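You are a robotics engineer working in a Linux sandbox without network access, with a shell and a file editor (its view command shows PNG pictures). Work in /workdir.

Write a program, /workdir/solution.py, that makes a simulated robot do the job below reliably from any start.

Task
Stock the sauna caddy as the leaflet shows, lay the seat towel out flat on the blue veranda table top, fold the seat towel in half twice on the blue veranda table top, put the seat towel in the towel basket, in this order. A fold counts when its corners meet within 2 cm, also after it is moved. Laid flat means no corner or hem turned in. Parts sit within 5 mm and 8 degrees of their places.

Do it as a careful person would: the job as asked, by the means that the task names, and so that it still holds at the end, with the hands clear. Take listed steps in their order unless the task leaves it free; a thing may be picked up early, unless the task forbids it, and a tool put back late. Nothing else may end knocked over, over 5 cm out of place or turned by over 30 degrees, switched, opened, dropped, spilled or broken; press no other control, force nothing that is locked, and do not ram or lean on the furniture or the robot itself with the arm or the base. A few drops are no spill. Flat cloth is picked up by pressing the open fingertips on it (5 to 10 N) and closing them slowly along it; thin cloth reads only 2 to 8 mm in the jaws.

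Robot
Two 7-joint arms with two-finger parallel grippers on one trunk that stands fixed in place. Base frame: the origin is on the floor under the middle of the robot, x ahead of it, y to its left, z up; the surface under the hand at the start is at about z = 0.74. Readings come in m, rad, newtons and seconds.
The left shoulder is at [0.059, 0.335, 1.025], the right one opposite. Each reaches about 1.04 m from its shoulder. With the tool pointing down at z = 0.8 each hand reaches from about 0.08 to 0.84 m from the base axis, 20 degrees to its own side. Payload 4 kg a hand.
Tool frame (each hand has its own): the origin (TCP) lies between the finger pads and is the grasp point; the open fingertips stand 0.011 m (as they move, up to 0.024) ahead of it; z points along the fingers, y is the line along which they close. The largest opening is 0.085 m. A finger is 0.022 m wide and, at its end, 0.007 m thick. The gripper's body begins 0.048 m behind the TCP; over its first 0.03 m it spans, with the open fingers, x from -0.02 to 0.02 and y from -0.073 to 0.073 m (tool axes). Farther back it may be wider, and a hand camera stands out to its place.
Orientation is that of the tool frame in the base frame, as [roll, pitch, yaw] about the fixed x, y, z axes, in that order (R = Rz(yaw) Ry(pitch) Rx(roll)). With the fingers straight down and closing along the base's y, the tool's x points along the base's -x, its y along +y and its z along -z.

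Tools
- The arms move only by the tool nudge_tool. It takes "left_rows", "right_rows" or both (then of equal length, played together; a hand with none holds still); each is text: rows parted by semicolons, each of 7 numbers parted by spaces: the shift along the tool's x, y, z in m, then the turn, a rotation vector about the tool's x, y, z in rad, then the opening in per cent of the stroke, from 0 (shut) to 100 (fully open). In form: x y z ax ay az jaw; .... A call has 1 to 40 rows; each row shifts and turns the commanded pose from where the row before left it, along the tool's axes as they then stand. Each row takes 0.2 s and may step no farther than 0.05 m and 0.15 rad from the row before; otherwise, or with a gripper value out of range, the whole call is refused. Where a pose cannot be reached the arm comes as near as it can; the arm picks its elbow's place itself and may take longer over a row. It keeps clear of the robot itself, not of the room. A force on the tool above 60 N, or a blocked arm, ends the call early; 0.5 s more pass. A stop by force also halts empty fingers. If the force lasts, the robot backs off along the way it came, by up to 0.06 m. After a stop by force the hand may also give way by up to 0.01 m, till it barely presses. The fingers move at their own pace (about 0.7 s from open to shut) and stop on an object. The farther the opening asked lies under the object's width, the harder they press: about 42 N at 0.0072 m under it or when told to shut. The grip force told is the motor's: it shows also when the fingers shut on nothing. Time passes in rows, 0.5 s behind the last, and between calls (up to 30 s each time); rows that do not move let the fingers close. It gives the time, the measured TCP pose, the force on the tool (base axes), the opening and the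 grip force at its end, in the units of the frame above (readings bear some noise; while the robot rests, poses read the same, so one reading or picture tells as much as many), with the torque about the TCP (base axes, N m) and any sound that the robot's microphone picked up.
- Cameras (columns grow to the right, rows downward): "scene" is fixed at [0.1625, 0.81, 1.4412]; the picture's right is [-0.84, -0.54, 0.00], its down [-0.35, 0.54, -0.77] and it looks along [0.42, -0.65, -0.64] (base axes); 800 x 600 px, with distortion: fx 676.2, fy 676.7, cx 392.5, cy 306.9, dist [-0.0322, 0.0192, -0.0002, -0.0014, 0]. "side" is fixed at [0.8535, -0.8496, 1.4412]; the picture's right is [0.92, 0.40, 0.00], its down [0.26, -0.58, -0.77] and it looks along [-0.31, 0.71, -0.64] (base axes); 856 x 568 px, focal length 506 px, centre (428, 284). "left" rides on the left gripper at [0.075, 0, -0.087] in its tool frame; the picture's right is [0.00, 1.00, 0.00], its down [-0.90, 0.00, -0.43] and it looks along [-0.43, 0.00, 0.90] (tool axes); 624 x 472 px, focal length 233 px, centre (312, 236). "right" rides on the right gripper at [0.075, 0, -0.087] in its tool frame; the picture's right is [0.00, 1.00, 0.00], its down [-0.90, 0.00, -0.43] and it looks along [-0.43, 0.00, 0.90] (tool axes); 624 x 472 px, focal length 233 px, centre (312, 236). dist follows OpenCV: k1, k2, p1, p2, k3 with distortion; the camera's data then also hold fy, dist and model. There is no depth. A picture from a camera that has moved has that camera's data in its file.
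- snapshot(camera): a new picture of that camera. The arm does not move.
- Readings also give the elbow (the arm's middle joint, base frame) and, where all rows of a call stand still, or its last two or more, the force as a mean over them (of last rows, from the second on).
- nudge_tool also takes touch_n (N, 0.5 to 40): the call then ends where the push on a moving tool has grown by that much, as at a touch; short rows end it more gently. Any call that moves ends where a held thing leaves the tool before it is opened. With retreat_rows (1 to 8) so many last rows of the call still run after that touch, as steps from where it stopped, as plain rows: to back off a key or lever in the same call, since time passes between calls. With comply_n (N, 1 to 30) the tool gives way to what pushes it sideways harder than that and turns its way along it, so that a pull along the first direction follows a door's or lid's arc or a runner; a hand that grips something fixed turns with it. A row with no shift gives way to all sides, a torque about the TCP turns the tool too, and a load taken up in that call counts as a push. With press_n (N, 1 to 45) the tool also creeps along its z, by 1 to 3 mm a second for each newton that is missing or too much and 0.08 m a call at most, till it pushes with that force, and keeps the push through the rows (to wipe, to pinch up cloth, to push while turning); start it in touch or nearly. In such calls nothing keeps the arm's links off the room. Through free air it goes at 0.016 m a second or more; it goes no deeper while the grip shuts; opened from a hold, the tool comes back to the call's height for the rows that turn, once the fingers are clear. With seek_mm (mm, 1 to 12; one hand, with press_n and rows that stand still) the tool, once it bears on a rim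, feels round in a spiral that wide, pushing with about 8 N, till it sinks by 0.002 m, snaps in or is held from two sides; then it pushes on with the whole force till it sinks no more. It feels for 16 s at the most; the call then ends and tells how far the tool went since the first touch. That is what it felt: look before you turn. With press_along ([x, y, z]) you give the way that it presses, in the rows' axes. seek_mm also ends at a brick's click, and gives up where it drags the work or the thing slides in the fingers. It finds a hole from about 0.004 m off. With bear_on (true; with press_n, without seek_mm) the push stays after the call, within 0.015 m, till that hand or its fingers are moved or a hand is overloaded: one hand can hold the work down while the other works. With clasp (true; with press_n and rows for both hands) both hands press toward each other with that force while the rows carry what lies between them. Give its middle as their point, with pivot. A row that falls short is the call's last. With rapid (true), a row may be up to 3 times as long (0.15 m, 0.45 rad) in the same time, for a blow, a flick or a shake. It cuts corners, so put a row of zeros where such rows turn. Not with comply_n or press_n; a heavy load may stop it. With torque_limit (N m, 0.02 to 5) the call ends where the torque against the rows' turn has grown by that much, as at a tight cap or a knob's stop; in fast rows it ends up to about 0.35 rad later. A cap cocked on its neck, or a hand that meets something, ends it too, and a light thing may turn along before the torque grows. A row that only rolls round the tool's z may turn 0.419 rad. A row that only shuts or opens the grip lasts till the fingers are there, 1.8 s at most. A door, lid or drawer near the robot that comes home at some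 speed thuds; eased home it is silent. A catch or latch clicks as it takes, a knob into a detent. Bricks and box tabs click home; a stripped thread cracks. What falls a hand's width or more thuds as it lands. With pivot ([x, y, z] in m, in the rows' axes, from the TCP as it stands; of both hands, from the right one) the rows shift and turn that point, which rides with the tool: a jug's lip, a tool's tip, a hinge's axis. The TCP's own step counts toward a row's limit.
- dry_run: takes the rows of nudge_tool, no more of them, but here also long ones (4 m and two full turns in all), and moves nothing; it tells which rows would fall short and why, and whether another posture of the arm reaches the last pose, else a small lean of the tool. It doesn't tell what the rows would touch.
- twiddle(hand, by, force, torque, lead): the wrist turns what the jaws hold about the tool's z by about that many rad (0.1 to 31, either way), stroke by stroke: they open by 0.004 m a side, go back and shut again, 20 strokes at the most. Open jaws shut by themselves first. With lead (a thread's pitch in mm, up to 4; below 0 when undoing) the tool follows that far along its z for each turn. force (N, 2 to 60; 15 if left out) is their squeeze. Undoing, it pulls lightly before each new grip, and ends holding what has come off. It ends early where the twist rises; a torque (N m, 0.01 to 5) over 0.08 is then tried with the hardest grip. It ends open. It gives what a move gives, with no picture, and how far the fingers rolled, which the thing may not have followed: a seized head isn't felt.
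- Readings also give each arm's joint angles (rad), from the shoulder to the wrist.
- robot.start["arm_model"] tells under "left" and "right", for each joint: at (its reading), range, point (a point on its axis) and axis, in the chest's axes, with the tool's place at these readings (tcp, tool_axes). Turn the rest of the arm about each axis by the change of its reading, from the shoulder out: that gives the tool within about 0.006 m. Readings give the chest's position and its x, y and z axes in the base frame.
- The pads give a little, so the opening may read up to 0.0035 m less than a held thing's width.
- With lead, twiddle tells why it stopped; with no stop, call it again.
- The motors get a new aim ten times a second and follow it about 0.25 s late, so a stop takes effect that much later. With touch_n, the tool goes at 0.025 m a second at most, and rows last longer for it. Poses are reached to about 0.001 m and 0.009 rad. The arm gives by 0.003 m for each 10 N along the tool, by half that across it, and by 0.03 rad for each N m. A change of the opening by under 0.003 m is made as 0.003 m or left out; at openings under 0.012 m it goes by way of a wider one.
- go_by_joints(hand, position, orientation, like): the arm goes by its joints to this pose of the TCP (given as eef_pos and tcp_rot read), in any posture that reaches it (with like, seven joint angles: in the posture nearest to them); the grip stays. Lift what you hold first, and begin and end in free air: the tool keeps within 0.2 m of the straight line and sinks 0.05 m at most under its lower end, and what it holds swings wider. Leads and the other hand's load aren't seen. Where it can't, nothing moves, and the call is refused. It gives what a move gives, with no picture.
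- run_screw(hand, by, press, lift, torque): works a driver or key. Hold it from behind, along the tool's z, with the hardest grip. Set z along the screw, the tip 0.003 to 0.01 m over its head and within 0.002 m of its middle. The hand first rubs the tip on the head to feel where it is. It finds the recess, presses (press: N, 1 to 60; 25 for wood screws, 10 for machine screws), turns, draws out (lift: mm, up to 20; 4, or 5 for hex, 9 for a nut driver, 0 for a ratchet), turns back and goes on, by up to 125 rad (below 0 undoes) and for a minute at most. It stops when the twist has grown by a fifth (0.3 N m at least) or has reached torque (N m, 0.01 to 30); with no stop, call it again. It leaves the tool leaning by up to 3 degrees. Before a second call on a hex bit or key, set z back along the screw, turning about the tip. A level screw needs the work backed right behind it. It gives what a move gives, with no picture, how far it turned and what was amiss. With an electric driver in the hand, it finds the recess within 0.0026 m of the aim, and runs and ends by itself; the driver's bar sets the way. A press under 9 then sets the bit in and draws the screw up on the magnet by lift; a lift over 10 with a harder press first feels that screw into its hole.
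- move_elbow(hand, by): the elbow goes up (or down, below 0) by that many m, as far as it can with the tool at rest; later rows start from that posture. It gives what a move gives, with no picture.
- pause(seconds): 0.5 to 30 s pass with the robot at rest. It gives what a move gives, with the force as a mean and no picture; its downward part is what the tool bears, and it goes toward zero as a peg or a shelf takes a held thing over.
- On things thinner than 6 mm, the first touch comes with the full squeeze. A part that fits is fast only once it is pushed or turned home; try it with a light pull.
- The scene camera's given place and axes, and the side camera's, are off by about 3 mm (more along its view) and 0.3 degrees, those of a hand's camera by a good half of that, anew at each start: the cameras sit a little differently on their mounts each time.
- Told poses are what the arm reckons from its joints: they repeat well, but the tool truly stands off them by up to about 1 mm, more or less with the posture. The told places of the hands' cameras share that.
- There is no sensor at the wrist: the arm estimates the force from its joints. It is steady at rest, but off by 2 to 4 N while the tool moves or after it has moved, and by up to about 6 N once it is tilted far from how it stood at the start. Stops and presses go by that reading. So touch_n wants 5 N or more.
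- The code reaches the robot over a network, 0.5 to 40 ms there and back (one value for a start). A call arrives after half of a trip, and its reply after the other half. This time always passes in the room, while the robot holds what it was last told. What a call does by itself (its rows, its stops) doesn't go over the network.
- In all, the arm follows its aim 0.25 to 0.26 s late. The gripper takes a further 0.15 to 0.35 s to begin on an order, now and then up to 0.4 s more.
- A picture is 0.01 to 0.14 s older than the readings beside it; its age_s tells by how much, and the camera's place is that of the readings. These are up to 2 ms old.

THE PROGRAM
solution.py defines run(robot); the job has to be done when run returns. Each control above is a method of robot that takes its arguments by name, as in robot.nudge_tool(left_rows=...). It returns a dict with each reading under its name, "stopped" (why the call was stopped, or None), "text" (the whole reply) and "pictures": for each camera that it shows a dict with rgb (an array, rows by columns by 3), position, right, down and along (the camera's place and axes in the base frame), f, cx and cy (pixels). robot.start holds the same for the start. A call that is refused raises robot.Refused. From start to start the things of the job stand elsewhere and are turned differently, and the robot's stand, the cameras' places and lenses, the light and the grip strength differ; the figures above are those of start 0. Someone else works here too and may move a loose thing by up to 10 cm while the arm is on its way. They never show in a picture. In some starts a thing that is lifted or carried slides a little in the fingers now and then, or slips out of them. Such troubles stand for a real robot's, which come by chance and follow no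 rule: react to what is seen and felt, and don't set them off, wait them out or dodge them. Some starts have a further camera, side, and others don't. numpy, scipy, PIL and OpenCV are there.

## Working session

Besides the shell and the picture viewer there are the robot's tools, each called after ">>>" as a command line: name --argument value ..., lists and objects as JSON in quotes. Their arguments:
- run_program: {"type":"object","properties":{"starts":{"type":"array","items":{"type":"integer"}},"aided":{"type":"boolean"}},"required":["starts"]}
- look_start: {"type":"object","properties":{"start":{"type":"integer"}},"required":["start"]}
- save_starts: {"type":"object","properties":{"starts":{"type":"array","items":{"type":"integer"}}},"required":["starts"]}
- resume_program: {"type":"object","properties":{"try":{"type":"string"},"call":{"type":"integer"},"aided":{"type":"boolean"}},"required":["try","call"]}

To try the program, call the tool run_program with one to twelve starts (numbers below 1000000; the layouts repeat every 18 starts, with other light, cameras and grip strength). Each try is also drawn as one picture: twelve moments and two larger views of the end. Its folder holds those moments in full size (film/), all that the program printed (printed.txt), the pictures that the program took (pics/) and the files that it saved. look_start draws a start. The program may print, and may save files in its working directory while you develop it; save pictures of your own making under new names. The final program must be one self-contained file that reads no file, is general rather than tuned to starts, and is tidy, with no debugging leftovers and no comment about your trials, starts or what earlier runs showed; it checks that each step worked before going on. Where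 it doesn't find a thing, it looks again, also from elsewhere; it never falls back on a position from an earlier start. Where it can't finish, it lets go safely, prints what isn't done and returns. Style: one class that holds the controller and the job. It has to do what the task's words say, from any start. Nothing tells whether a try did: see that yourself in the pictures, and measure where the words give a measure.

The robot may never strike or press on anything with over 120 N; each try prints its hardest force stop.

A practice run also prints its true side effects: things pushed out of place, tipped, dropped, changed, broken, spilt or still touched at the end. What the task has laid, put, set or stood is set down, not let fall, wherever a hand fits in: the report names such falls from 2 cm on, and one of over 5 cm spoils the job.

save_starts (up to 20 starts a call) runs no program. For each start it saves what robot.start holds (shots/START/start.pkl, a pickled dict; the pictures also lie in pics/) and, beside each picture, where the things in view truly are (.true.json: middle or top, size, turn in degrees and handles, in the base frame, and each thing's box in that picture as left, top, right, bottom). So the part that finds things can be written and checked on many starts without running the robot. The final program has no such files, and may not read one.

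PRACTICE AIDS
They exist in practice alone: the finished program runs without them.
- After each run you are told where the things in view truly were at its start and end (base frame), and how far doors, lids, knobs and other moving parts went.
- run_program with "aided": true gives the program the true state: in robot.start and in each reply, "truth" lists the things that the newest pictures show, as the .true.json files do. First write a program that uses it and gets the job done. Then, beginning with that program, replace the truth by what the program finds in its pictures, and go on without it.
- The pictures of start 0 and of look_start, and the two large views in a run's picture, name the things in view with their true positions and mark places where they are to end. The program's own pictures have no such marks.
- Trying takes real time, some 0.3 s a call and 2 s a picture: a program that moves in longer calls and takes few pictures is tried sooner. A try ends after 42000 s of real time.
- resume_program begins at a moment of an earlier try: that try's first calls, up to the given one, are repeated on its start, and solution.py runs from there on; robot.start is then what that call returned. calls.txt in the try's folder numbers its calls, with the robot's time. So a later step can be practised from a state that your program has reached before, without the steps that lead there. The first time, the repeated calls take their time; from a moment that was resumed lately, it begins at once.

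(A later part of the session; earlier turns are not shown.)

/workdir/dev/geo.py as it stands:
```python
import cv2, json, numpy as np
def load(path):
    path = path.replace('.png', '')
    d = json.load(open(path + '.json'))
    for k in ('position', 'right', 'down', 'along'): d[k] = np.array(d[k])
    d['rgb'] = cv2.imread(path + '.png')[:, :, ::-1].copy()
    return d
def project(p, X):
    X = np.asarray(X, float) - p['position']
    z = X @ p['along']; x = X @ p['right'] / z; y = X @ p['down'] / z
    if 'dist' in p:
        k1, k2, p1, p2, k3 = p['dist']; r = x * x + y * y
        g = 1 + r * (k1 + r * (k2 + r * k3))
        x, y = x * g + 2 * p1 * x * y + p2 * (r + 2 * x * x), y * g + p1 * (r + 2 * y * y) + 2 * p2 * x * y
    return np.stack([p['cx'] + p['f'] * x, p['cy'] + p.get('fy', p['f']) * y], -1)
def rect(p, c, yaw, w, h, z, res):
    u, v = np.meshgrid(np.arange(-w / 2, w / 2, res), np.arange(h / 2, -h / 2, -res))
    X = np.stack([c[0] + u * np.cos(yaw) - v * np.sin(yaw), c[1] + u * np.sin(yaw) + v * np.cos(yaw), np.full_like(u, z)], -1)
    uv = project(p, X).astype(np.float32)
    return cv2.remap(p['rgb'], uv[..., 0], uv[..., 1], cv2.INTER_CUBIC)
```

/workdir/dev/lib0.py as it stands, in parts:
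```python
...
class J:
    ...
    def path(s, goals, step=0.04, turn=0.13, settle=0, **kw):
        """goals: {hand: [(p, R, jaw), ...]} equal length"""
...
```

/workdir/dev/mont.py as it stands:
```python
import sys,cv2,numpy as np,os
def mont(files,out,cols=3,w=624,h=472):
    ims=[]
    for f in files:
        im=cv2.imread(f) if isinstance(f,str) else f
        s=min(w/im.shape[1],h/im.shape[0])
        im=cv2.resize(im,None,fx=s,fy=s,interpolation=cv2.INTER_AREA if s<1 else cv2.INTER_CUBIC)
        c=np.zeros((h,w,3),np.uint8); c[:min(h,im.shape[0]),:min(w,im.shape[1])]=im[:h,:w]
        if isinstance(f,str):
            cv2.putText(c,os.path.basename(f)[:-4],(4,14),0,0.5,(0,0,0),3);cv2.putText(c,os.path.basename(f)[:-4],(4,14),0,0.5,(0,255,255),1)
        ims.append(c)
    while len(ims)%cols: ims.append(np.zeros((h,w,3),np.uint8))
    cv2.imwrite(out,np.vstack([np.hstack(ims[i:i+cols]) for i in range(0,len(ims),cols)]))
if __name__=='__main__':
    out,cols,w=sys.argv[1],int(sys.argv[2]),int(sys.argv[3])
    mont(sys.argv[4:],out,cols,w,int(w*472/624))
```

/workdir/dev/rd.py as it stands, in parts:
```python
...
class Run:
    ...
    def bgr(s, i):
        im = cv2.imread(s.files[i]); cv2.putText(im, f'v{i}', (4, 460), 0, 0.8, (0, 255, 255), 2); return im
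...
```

View /workdir/v/a.png

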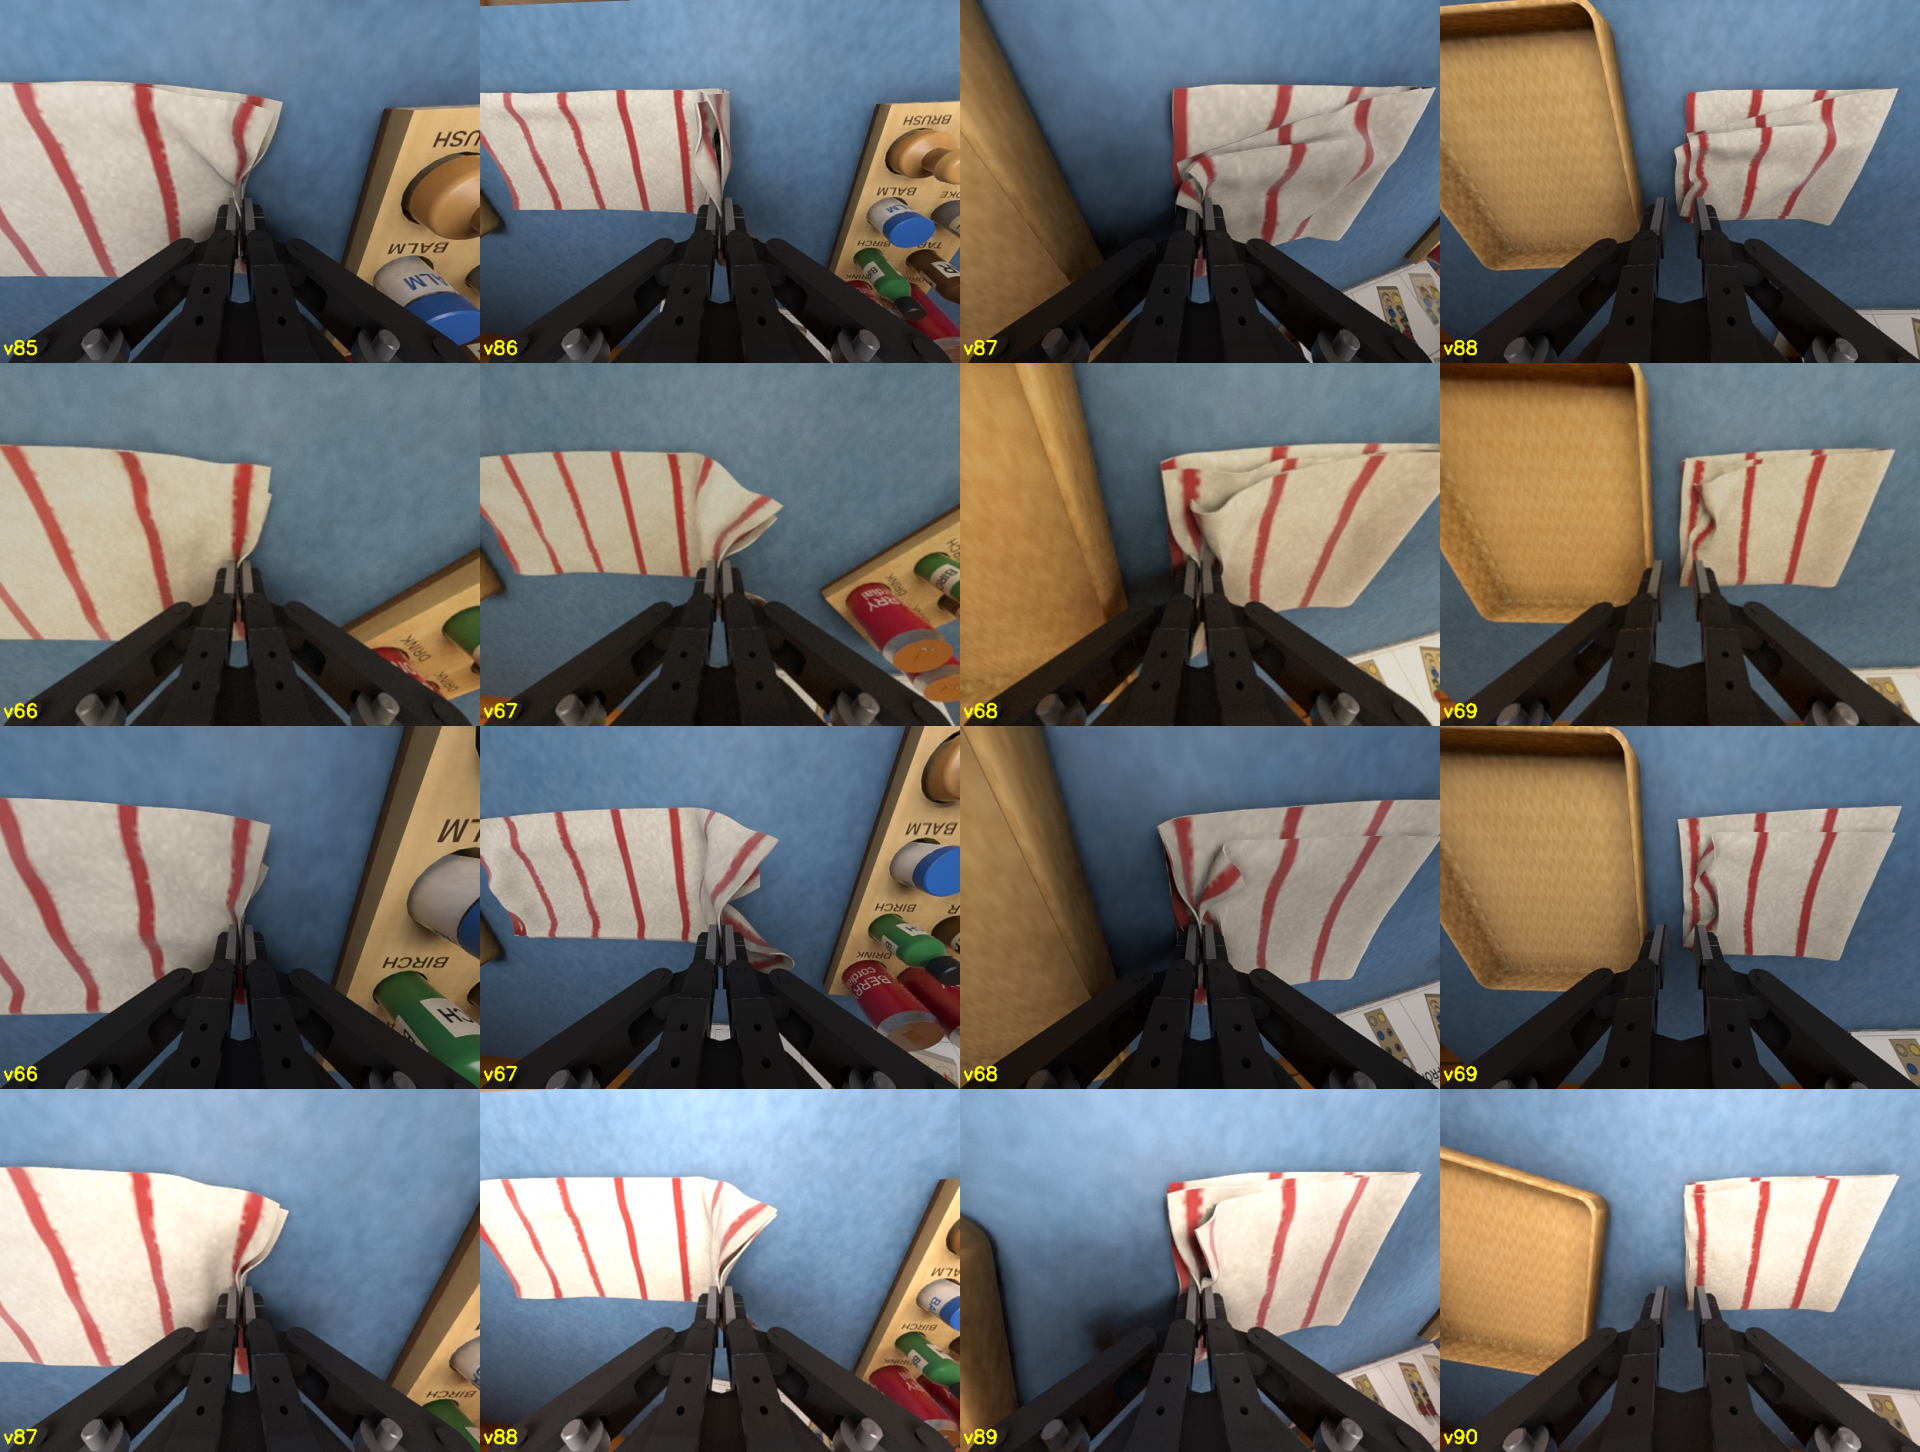

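```bash
cd /workdir && for s in 62 67 68; do grep -A40 "STEP stow" runs/113_start$s/log.txt | grep -E " C | tow |sheet" | head -7 | cut -c1-190; grep -E "front" runs/113_start$s/log.txt; done; grep -h -E "\] (site|front)" runs/113_*/log.txt | cut -d']' -f2- | paste - - | cut -c1-170; ls dev/sim; python3 - <<'E'
import sys; sys.path.insert(0,'/workdir/dev')
from rd import *
ims=[]
for s,idx in ((62,(93,95,96)),(67,(72,74,75))):
    r=Run(f'113_start{s}')
    for i in idx: ims.append(r.bgr(i))
mont(ims,'/workdir/v/a.png',3,600,454)
E
```

```text
[434 v93 t886 r2471] sheet [-1.  6.  4.  3.] stray 4.1 area 1.052
[435 v93 t886 r2472] C moved [[504, 21, 6], [509, 22, 0], [514, 21, 1], [511, 23, 5]] 0.756
[440 v94 t901 r2505] tow -54 -55 [[0.421, -0.202], [0.351, -0.283], [0.345, -0.362], [0.403, -0.438], [0.525, -0.513]]
[442 v94 t908 r2554] C down [[411, -325, 12], [404, -296, 5], [406, -299, 7], [404, -319, 10]] 0.768
[450 v96 t920 r2575] sheet [15.  1.  6. 22.] stray 22.5 area 1.121
[451 v96 t920 r2576] C moved [[411, -326, 12], [404, -297, 5], [406, -300, 7], [404, -319, 10]] 0.764
[454 v97 t926 r2581] sheet [-197. -160. -205. -161.] stray 20.9 area 0.273
[144 v41 t209 r276] front 0.27700000000000014 basket [ 0.4693 -0.4247 -0.286 ] 0.82
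[291 v72 t503 r1405] sheet [ 9. 11.  1.  4.] stray 4.5 area 1.084
[292 v72 t503 r1406] C moved [[436, 26, 7], [448, 44, 0], [448, 47, 7], [453, 44, 7]] 0.77
[297 v73 t517 r1443] tow -38 -42 [[0.421, -0.201], [0.337, -0.331], [0.325, -0.417], [0.385, -0.46], [0.518, -0.46]]
[299 v73 t524 r1502] C down [[333, -329, 13], [331, -308, 5], [330, -312, 13], [328, -320, 13]] 0.768
[307 v75 t536 r1525] sheet [ 4.  5. 10. 16.] stray 6.1 area 1.11
[308 v75 t536 r1526] C moved [[334, -330, 13], [332, -309, 5], [331, -313, 13], [329, -320, 13]] 0.762
[145 v41 t204 r277] front 0.27700000000000014 basket [ 0.4428 -0.3912 -0.0135] 0.83
[307 v77 t531 r1424] sheet [3. 5. 3. 2.] stray 4.0 area 1.046
[308 v77 t531 r1425] C moved [[518, 159, 2], [516, 163, 0], [503, 155, 0], [496, 137, 14]] 0.774
[313 v78 t546 r1463] tow -40 -41 [[0.489, -0.077], [0.439, -0.175], [0.45, -0.254], [0.523, -0.315], [0.659, -0.358]]
[315 v78 t553 r1513] C down [[480, -235, 8], [468, -226, 5], [462, -234, 5], [492, -262, 18]] 0.782
[323 v80 t565 r1537] sheet [15.  8. 10.  8.] stray 9.4 area 1.115
[324 v80 t565 r1538] C moved [[481, -236, 8], [469, -226, 5], [463, -235, 5], [493, -263, 18]] 0.775
[165 v47 t235 r305] front 0.27400000000000013 basket [ 0.5843 -0.2887 -0.0335] 0.78
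 front 0.3730000000000002 basket [ 0.5933 -0.4182 -0.006 ] 0.76	 site [0.59 0.  ] [-0.003   0.0099  0.0034  0.0005]
 front 0.3220000000000002 basket [ 0.6163 -0.4382  0.0265] 0.7	 site [ 0.535 -0.06 ] [-0.007  -0.0313 -0.0298  0.0457]
 front 0.22300000000000011 basket [ 0.5188 -0.4062 -0.0735] 0.82	 site [0.445 0.01 ] [ 0.002  -0.0006  0.0178  0.002 ]
 front 0.27400000000000013 basket [ 0.4638 -0.2752 -0.001 ] 0.87	 site [0.495 0.13 ] [ 0.001  -0.0024 -0.0046  0.0333]
 front 0.27400000000000013 basket [ 0.4853 -0.3782 -0.2935] 0.8	 site [0.5   0.045] [ 0.006  -0.0186 -0.0132  0.029 ]
 front 0.3220000000000002 basket [ 0.4798 -0.3512  0.064 ] 0.86	 site [0.54  0.035] [-0.002  -0.0296 -0.0273  0.0219]
 front 0.27700000000000014 basket [ 0.4693 -0.4247 -0.286 ] 0.82	 site [0.48  0.015] [-0.017  -0.0018  0.0331 -0.0143]
 front 0.3310000000000002 basket [ 0.5133 -0.3462 -0.061 ] 0.78	 site [0.57 0.03] [ 0.019  -0.0382 -0.0366  0.0098]
 front 0.27400000000000013 basket [ 0.5363 -0.4272 -0.406 ] 0.76	 site [0.495 0.025] [ 0.001  -0.0003  0.025  -0.0017]
 front 0.27700000000000014 basket [ 0.4428 -0.3912 -0.0135] 0.83	 site [ 0.5   -0.025] [ 0.003  -0.0428 -0.0419  0.01  ]
 front 0.27400000000000013 basket [ 0.5843 -0.2887 -0.0335] 0.78	 site [0.5  0.11] [ 0.006  -0.0132 -0.0082  0.0172]
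MUJOCO_LOG.TXT
h.py
h2.py
model.py
t0.py
t1.py
t2.py
```

View /workdir/v/a.png

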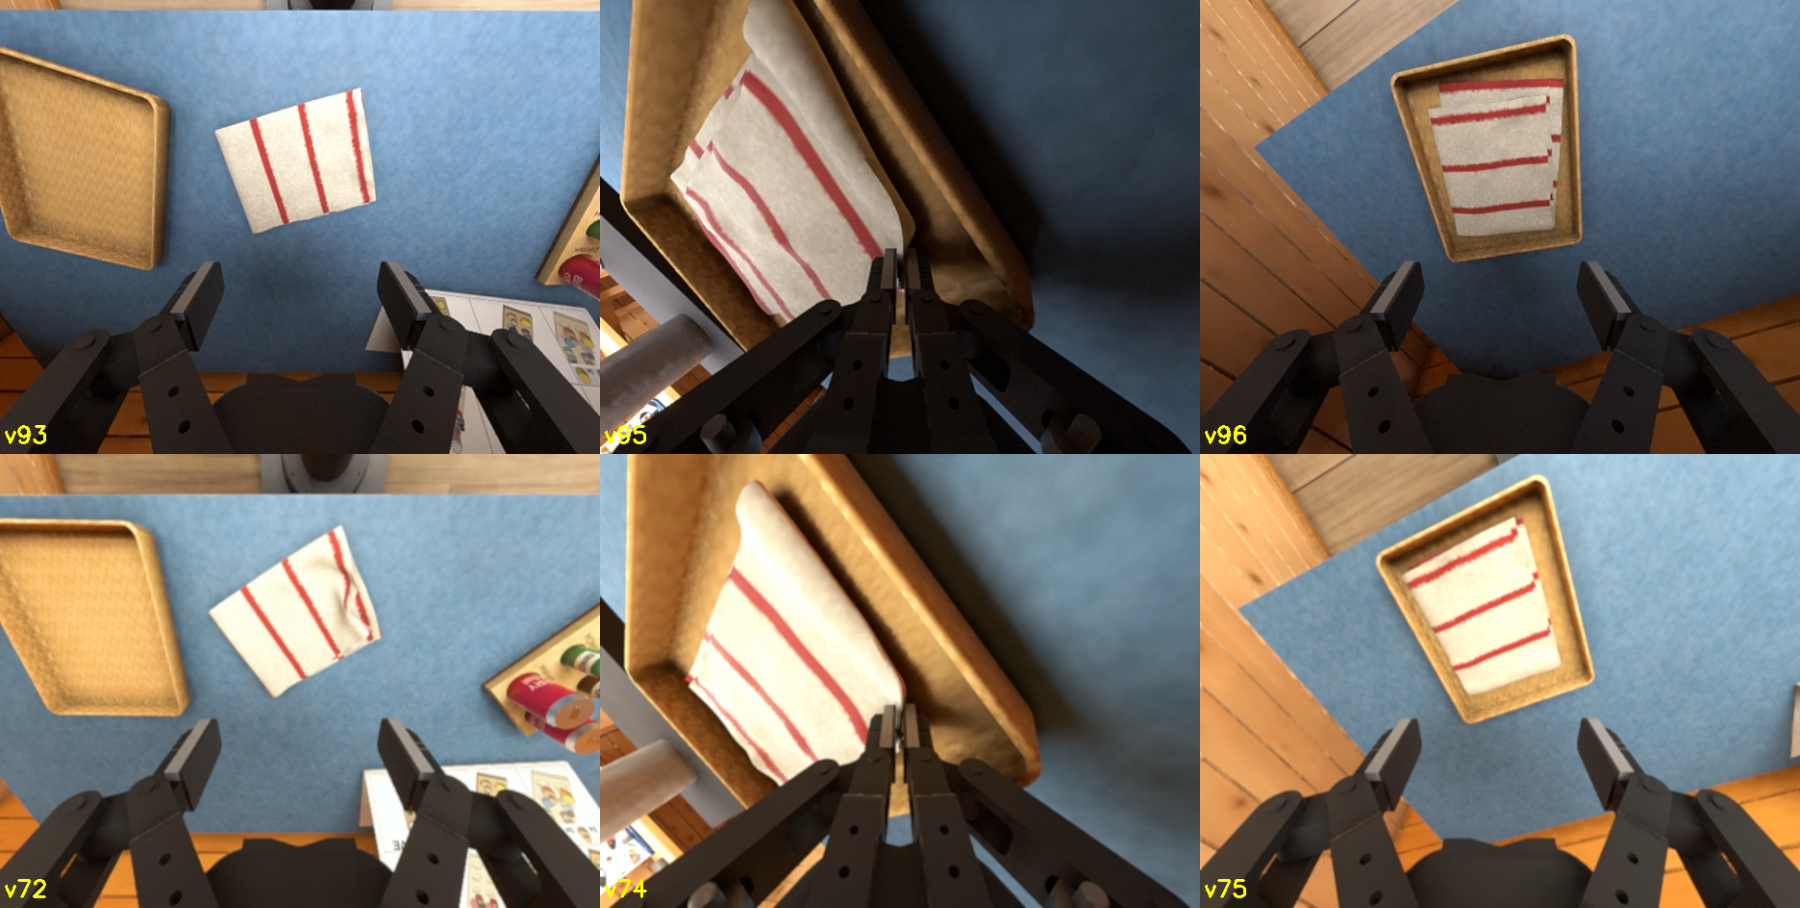

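```bash
cd /workdir/dev/sim && wc -l *.py && cat model.py && python3 -c "import mujoco; print(mujoco.__version__)"; tail -5 MUJOCO_LOG.TXT
```

```text
   24 h.py
   14 h2.py
  106 model.py
   12 t0.py
   12 t1.py
    8 t2.py
  176 total
"""A rough offline model of the towel and of floating grippers, from own measurements."""
import mujoco, numpy as np, time, cv2
from scipy.spatial.transform import Rotation
BASE = dict(nx=23, ny=17, dx=0.0196, dy=0.0207, dt=0.002, it=30, rho=0.3, r=0.0013, mu_t=0.5, mu_c=0.8, mu_f=1.2, k=1.0e-4, yld=0.6, tc=0.004, patch=4, hands=1,
            imp='0.95 0.999 0.001', eimp='0.95 0.99 0.001', air=1.0, front=None)
def cross(a, b):
    return a[:, [1, 2, 0]] * b[:, [2, 0, 1]] - a[:, [2, 0, 1]] * b[:, [1, 2, 0]]
class Sim:
    def __init__(s, **kw):
        p = s.p = dict(BASE, **kw); nx, ny = p['nx'], p['ny']; s.idx = idx = np.arange(nx * ny).reshape(nx, ny); s.n = nx * ny
        s.mv = mv = p['rho'] * p['dx'] * p['dy']
        tris = lambda I: [t for i in range(I.shape[0] - 1) for j in range(I.shape[1] - 1) for t in (((I[i, j], I[i + 1, j], I[i + 1, j + 1]), (I[i, j], I[i + 1, j + 1], I[i, j + 1])) if p.get('diag', 1) else ((I[i, j], I[i + 1, j], I[i, j + 1]), (I[i + 1, j], I[i + 1, j + 1], I[i, j + 1])))]
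        s.tri = np.array(tris(idx))
        B = ''.join(f'<body name="v{idx[i,j]}" pos="{i*p["dx"]+p.get("stag",0)*max(0,j-(ny-1)/2)/((ny-1)/2)} {j*p["dy"]} 0"><inertial pos="0 0 0" mass="{mv*(p.get("tail",1) if i==nx-1 else 1)}" diaginertia="1e-9 1e-9 1e-9"/>'
                    + ''.join(f'<joint type="slide" axis="{a}" damping="{mv*p["air"]}" armature="{mv*p.get("arm",0)}"/>' for a in ('1 0 0', '0 1 0', '0 0 1')) + '</body>' for i in range(nx) for j in range(ny))
        def flex(name, I, extra):
            loc = np.arange(I.size).reshape(I.shape)
            return (f'<flex name="{name}" dim="2" radius="{p["r"]}" body="{" ".join("v%d" % v for v in I.ravel())}" vertex="{"0 0 0 " * I.size}" '
                    f'element="{" ".join(str(v) for t in tris(loc) for v in t)}">{extra}</flex>')
        F = flex('all', idx, '<contact contype="0" conaffinity="0" selfcollide="none" internal="false"/>'); q = p['patch']
        for i in range(0, nx - 1, q):
            for j in range(0, ny - 1, q):
                F += flex(f'p{i}_{j}', idx[i:i + q + 1, j:j + q + 1], f'<contact selfcollide="narrow" internal="false" friction="{p["mu_c"]}" solref="{p["tc"]} 1" solimp="{p["imp"]}" condim="3"/><edge damping="1e-9"/>')
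        con = f'priority="1" solref="{p["tc"]} 1" solimp="{p["imp"]}"'
        H = A = E = ''
        for h in range(p['hands']):
            H += (f'<body name="h{h}" gravcomp="1"><inertial pos="0 0 0" mass="1" diaginertia=".01 .01 .01"/>'
                  + ''.join(f'<joint name="h{h}{a}" type="slide" axis="{v}" damping="150"/>' for a, v in zip('xyz', ('1 0 0', '0 1 0', '0 0 1')))
                  + ''.join(f'<joint name="h{h}r{a}" axis="{v}" damping="1"/>' for a, v in zip('zyx', ('0 0 1', '0 1 0', '1 0 0'))))
            for n, g in (('a', 1), ('b', -1)):
                H += (f'<body name="h{h}{n}" gravcomp="1"><inertial pos="0 0 0" mass="0.1" diaginertia="1e-5 1e-5 1e-5"/><joint name="h{h}{n}" type="slide" axis="0 {g} 0" damping="40"/>'
                      + ''.join(f'<geom type="box" size=".011 .0035 .009375" pos="0 {g*.0035} {z}" friction="{p["mu_f"]}" {con}/>' for z in (.009375, .028125))
                      + f'<geom type="box" size=".011 .006 .015" pos="0 {g*.012} .04" friction="0.6" {con}/></body>')
            H += '</body>'
            A += ''.join(f'<position joint="h{h}{a}" kp="{k}"/>' for a, k in zip(('x', 'y', 'z', 'rz', 'ry', 'rx'), (6667, 6667, 3333, 33, 33, 33)))
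            A += f'<position joint="h{h}a" kp="20000" forcerange="-{p.get("F",30)} {p.get("F",30)}"/>'
            E += f'<joint joint1="h{h}a" joint2="h{h}b" solref="0.004 1" solimp="0.99 0.999 0.001"/>'
        T = (f'<geom type="plane" size="1 1 .1" friction="{p["mu_t"]}" {con}/>' if p['front'] is None else
             f'<geom type="box" size=".5 .8 .015" pos="{p["front"]+.5} 0 -.015" friction="{p["mu_t"]}" {con}/>') + p.get('extra', '').replace('CON', con)
        s.m = m = mujoco.MjModel.from_xml_string(f'''<mujoco><option timestep="{p["dt"]}" solver="{p.get("solver","Newton")}" iterations="{p["it"]}" tolerance="1e-8" integrator="{p.get("integ","Euler")}" cone="{p.get("cone","pyramidal")}" jacobian="sparse"><flag eulerdamp="{p.get("ed","disable")}"/></option><size memory="200M"/>
<worldbody>{T}{B}{H}</worldbody><deformable>{F}</deformable><equality><flex flex="all" solref="{p.get("etc",p["tc"])} 1" solimp="{p["eimp"]}"/>{E}</equality><actuator>{A}</actuator></mujoco>''')
        s.d = mujoco.MjData(m); s.rest = m.body_pos[1:1 + s.n].copy()
        owner = {}
        for t in s.tri:
            for k in range(3): owner[t[k], t[(k + 1) % 3]] = t[(k + 2) % 3]
        s.hinge = np.array([(a, b, c, owner[b, a]) for (a, b), c in owner.items() if a < b and (b, a) in owner])
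        e = np.linalg.norm(s.rest[s.hinge[:, 0]] - s.rest[s.hinge[:, 1]], axis=1); s.w = e ** 2 / (p['dx'] * p['dy']) * p['k']
        s.lim = p['yld'] * np.sqrt(p['dx'] * p['dy']) / e; s.set = np.zeros(len(e)); s.ang = np.zeros(len(e))
        s.flat = (3 * s.hinge.T[:, :, None] + np.arange(3)).ravel(); s.cmd = np.zeros((p['hands'], 7)); s.film = []
        for h in range(p['hands']): s.put(h, (0, 0.3 * h, 0.5, 0, 0, 0, 0.085))
    @property
    def x(s): return s.rest + s.d.qpos[:3 * s.n].reshape(-1, 3)
    def place(s, x):
        s.d.qpos[:3 * s.n] = (x.reshape(-1, 3) - s.rest).ravel(); s.d.qvel[:] = 0
    def put(s, h, c):
        s.cmd[h] = c; o = 3 * s.n + 8 * h; s.d.qpos[o:o + 8] = (*c[:6], c[6] / 2, c[6] / 2); s.d.qvel[o:o + 8] = 0
    def width(s, h=0): o = 3 * s.n + 8 * h; return s.d.qpos[o + 6] + s.d.qpos[o + 7]
    def hand(s, h=0): o = 3 * s.n + 8 * h; return s.d.qpos[o:o + 6].copy()
    def force(s, h=0): return 3333 * (s.hand(h)[2] - s.cmd[h, 2])
    def bend(s):
        x = s.x; a, b, c, d = (x[s.hinge[:, k]] for k in range(4)); e = b - a; ca, da = c - a, d - a
        n1, n2 = cross(e, ca), cross(da, e); ee = (e * e).sum(1); L = np.sqrt(ee)
        ang = np.arctan2((cross(n1, n2) * e).sum(1) / L, (n1 * n2).sum(1)); s.ang = ang = s.ang + (ang - s.ang + np.pi) % (2 * np.pi) - np.pi
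        s.set = np.clip(s.set, ang - s.lim, ang + s.lim); M = s.w * (ang - s.p.get('keep', 1.0) * s.set) * L
        fc, fd = n1 * (M / (n1 * n1).sum(1))[:, None], n2 * (M / (n2 * n2).sum(1))[:, None]
        fb = -fc * ((ca * e).sum(1) / ee)[:, None] - fd * ((da * e).sum(1) / ee)[:, None]
        s.d.qfrc_applied[:3 * s.n] = np.bincount(s.flat, np.array([-fb - fc - fd, fb, fc, fd]).ravel(), 3 * s.n)
    def step(s):
        s.bend(); c = s.cmd.copy(); c[:, 6] /= 2; s.d.ctrl[:] = c.ravel(); mujoco.mj_step(s.m, s.d)
    def go(s, T, *cs):
        a = s.cmd.copy(); b = a.copy(); n = max(1, int(round(T / s.p['dt'])))
        for h, c in enumerate(cs):
            if c is not None: b[h] = c
        for k in range(n): s.cmd = a + (b - a) * (k + 1) / n; s.step()
    def save(s): return s.d.qpos.copy(), s.set.copy(), s.ang.copy(), s.cmd.copy()
    def load(s, st):
        mujoco.mj_resetData(s.m, s.d); s.d.qpos[:], s.set, s.ang, s.cmd = (a.copy() for a in st)
    def shot(s, label=''):
        mujoco.mj_kinematics(s.m, s.d); C = np.array(np.meshgrid(*[(-1, 1)] * 3)).reshape(3, -1).T
        s.film.append((label, s.x, [s.d.geom_xpos[g] + (C * s.m.geom_size[g]) @ s.d.geom_xmat[g].reshape(3, 3).T for g in range(1, s.m.ngeom)]))
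def section(tri, shot, axis, level, lo, size, scale):
    """cut at coordinate[axis] = level; the other plane axis runs to the right"""
    label, x, boxes = shot; u = 1 - axis; W, H = (int(v * scale) for v in size); im = np.full((H, W, 3), 255, np.uint8)
    px = lambda P: np.int32(np.stack([(P[..., u] - lo[0]) * scale, H - (P[..., 2] - lo[1]) * scale], -1))
    cv2.line(im, (0, int(H + lo[1] * scale)), (W, int(H + lo[1] * scale)), (200, 120, 0))
    for b in boxes: cv2.fillConvexPoly(im, cv2.convexHull(px(b)), (190, 190, 190))
    for k, t in enumerate(tri):
        P = x[t]; v = P[:, axis] - level
        cut = [P[i] + (P[j] - P[i]) * v[i] / (v[i] - v[j]) for i, j in ((0, 1), (1, 2), (2, 0)) if v[i] * v[j] < 0]
        if len(cut) == 2: cv2.line(im, *map(tuple, px(np.array(cut))), COL(t), max(1, int(0.0016 * scale)))
    cv2.putText(im, label, (2, 11), 0, 0.4, (0, 0, 0)); cv2.rectangle(im, (0, 0), (W - 1, H - 1), (0, 0, 0))
    return im
NY = 17
COL = lambda t: (0, 0, 220) if (t % NY).mean() > (NY - 1) / 2 else (0, 140, 0)
def view(tri, shot, centre, scale, size, az=-2.6, el=0.7):
    label, x, boxes = shot; W, H = size; im = np.full((H, W, 3), (235, 215, 190), np.uint8)
    t_ = np.array([np.cos(az) * np.cos(el), np.sin(az) * np.cos(el), np.sin(el)]); r = np.array([-np.sin(az), np.cos(az), 0]); u = np.cross(t_, r)
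    px = lambda P: np.int32(np.stack([W / 2 + (P - centre) @ r * scale, H / 2 - (P - centre) @ u * scale], -1))
    P = x[tri]; n = np.cross(P[:, 1] - P[:, 0], P[:, 2] - P[:, 0]); n /= np.linalg.norm(n, axis=1)[:, None]
    items = [(p.mean(0) @ t_ + 3 * p[:, 2].mean(), px(p), tuple(int(v) for v in (np.array(COL(t)) * 0.5 + 140) * (0.45 + 0.55 * abs(k @ (0.3, 0.4, 0.87))))) for p, t, k in zip(P, tri, n)]
    for _, q, c in sorted(items, key=lambda i: i[0]): cv2.fillConvexPoly(im, q, c); cv2.polylines(im, [q], True, tuple(int(0.8 * v) for v in c))
    for b in boxes: cv2.polylines(im, [cv2.convexHull(px(b))], True, (30, 30, 30))
    cv2.putText(im, label, (2, 11), 0, 0.4, (0, 0, 0)); return im
def sheet(ims, cols, name='/workdir/v/a.png'):
    ims = ims + [np.full_like(ims[0], 255)] * (-len(ims) % cols)
    cv2.imwrite(name, np.vstack([np.hstack(ims[k:k + cols]) for k in range(0, len(ims), cols)]))
3.10.0

WARNING Sat Jan  2 22:07:40 2027: Nan, Inf or huge value in QACC at DOF 9. The simulation is unstable. Time = 0.5040.

WARNING Sat Jan  2 22:08:18 2027: Nan, Inf or huge value in QACC at DOF 524. The simulation is unstable. Time = 4.6140.
```

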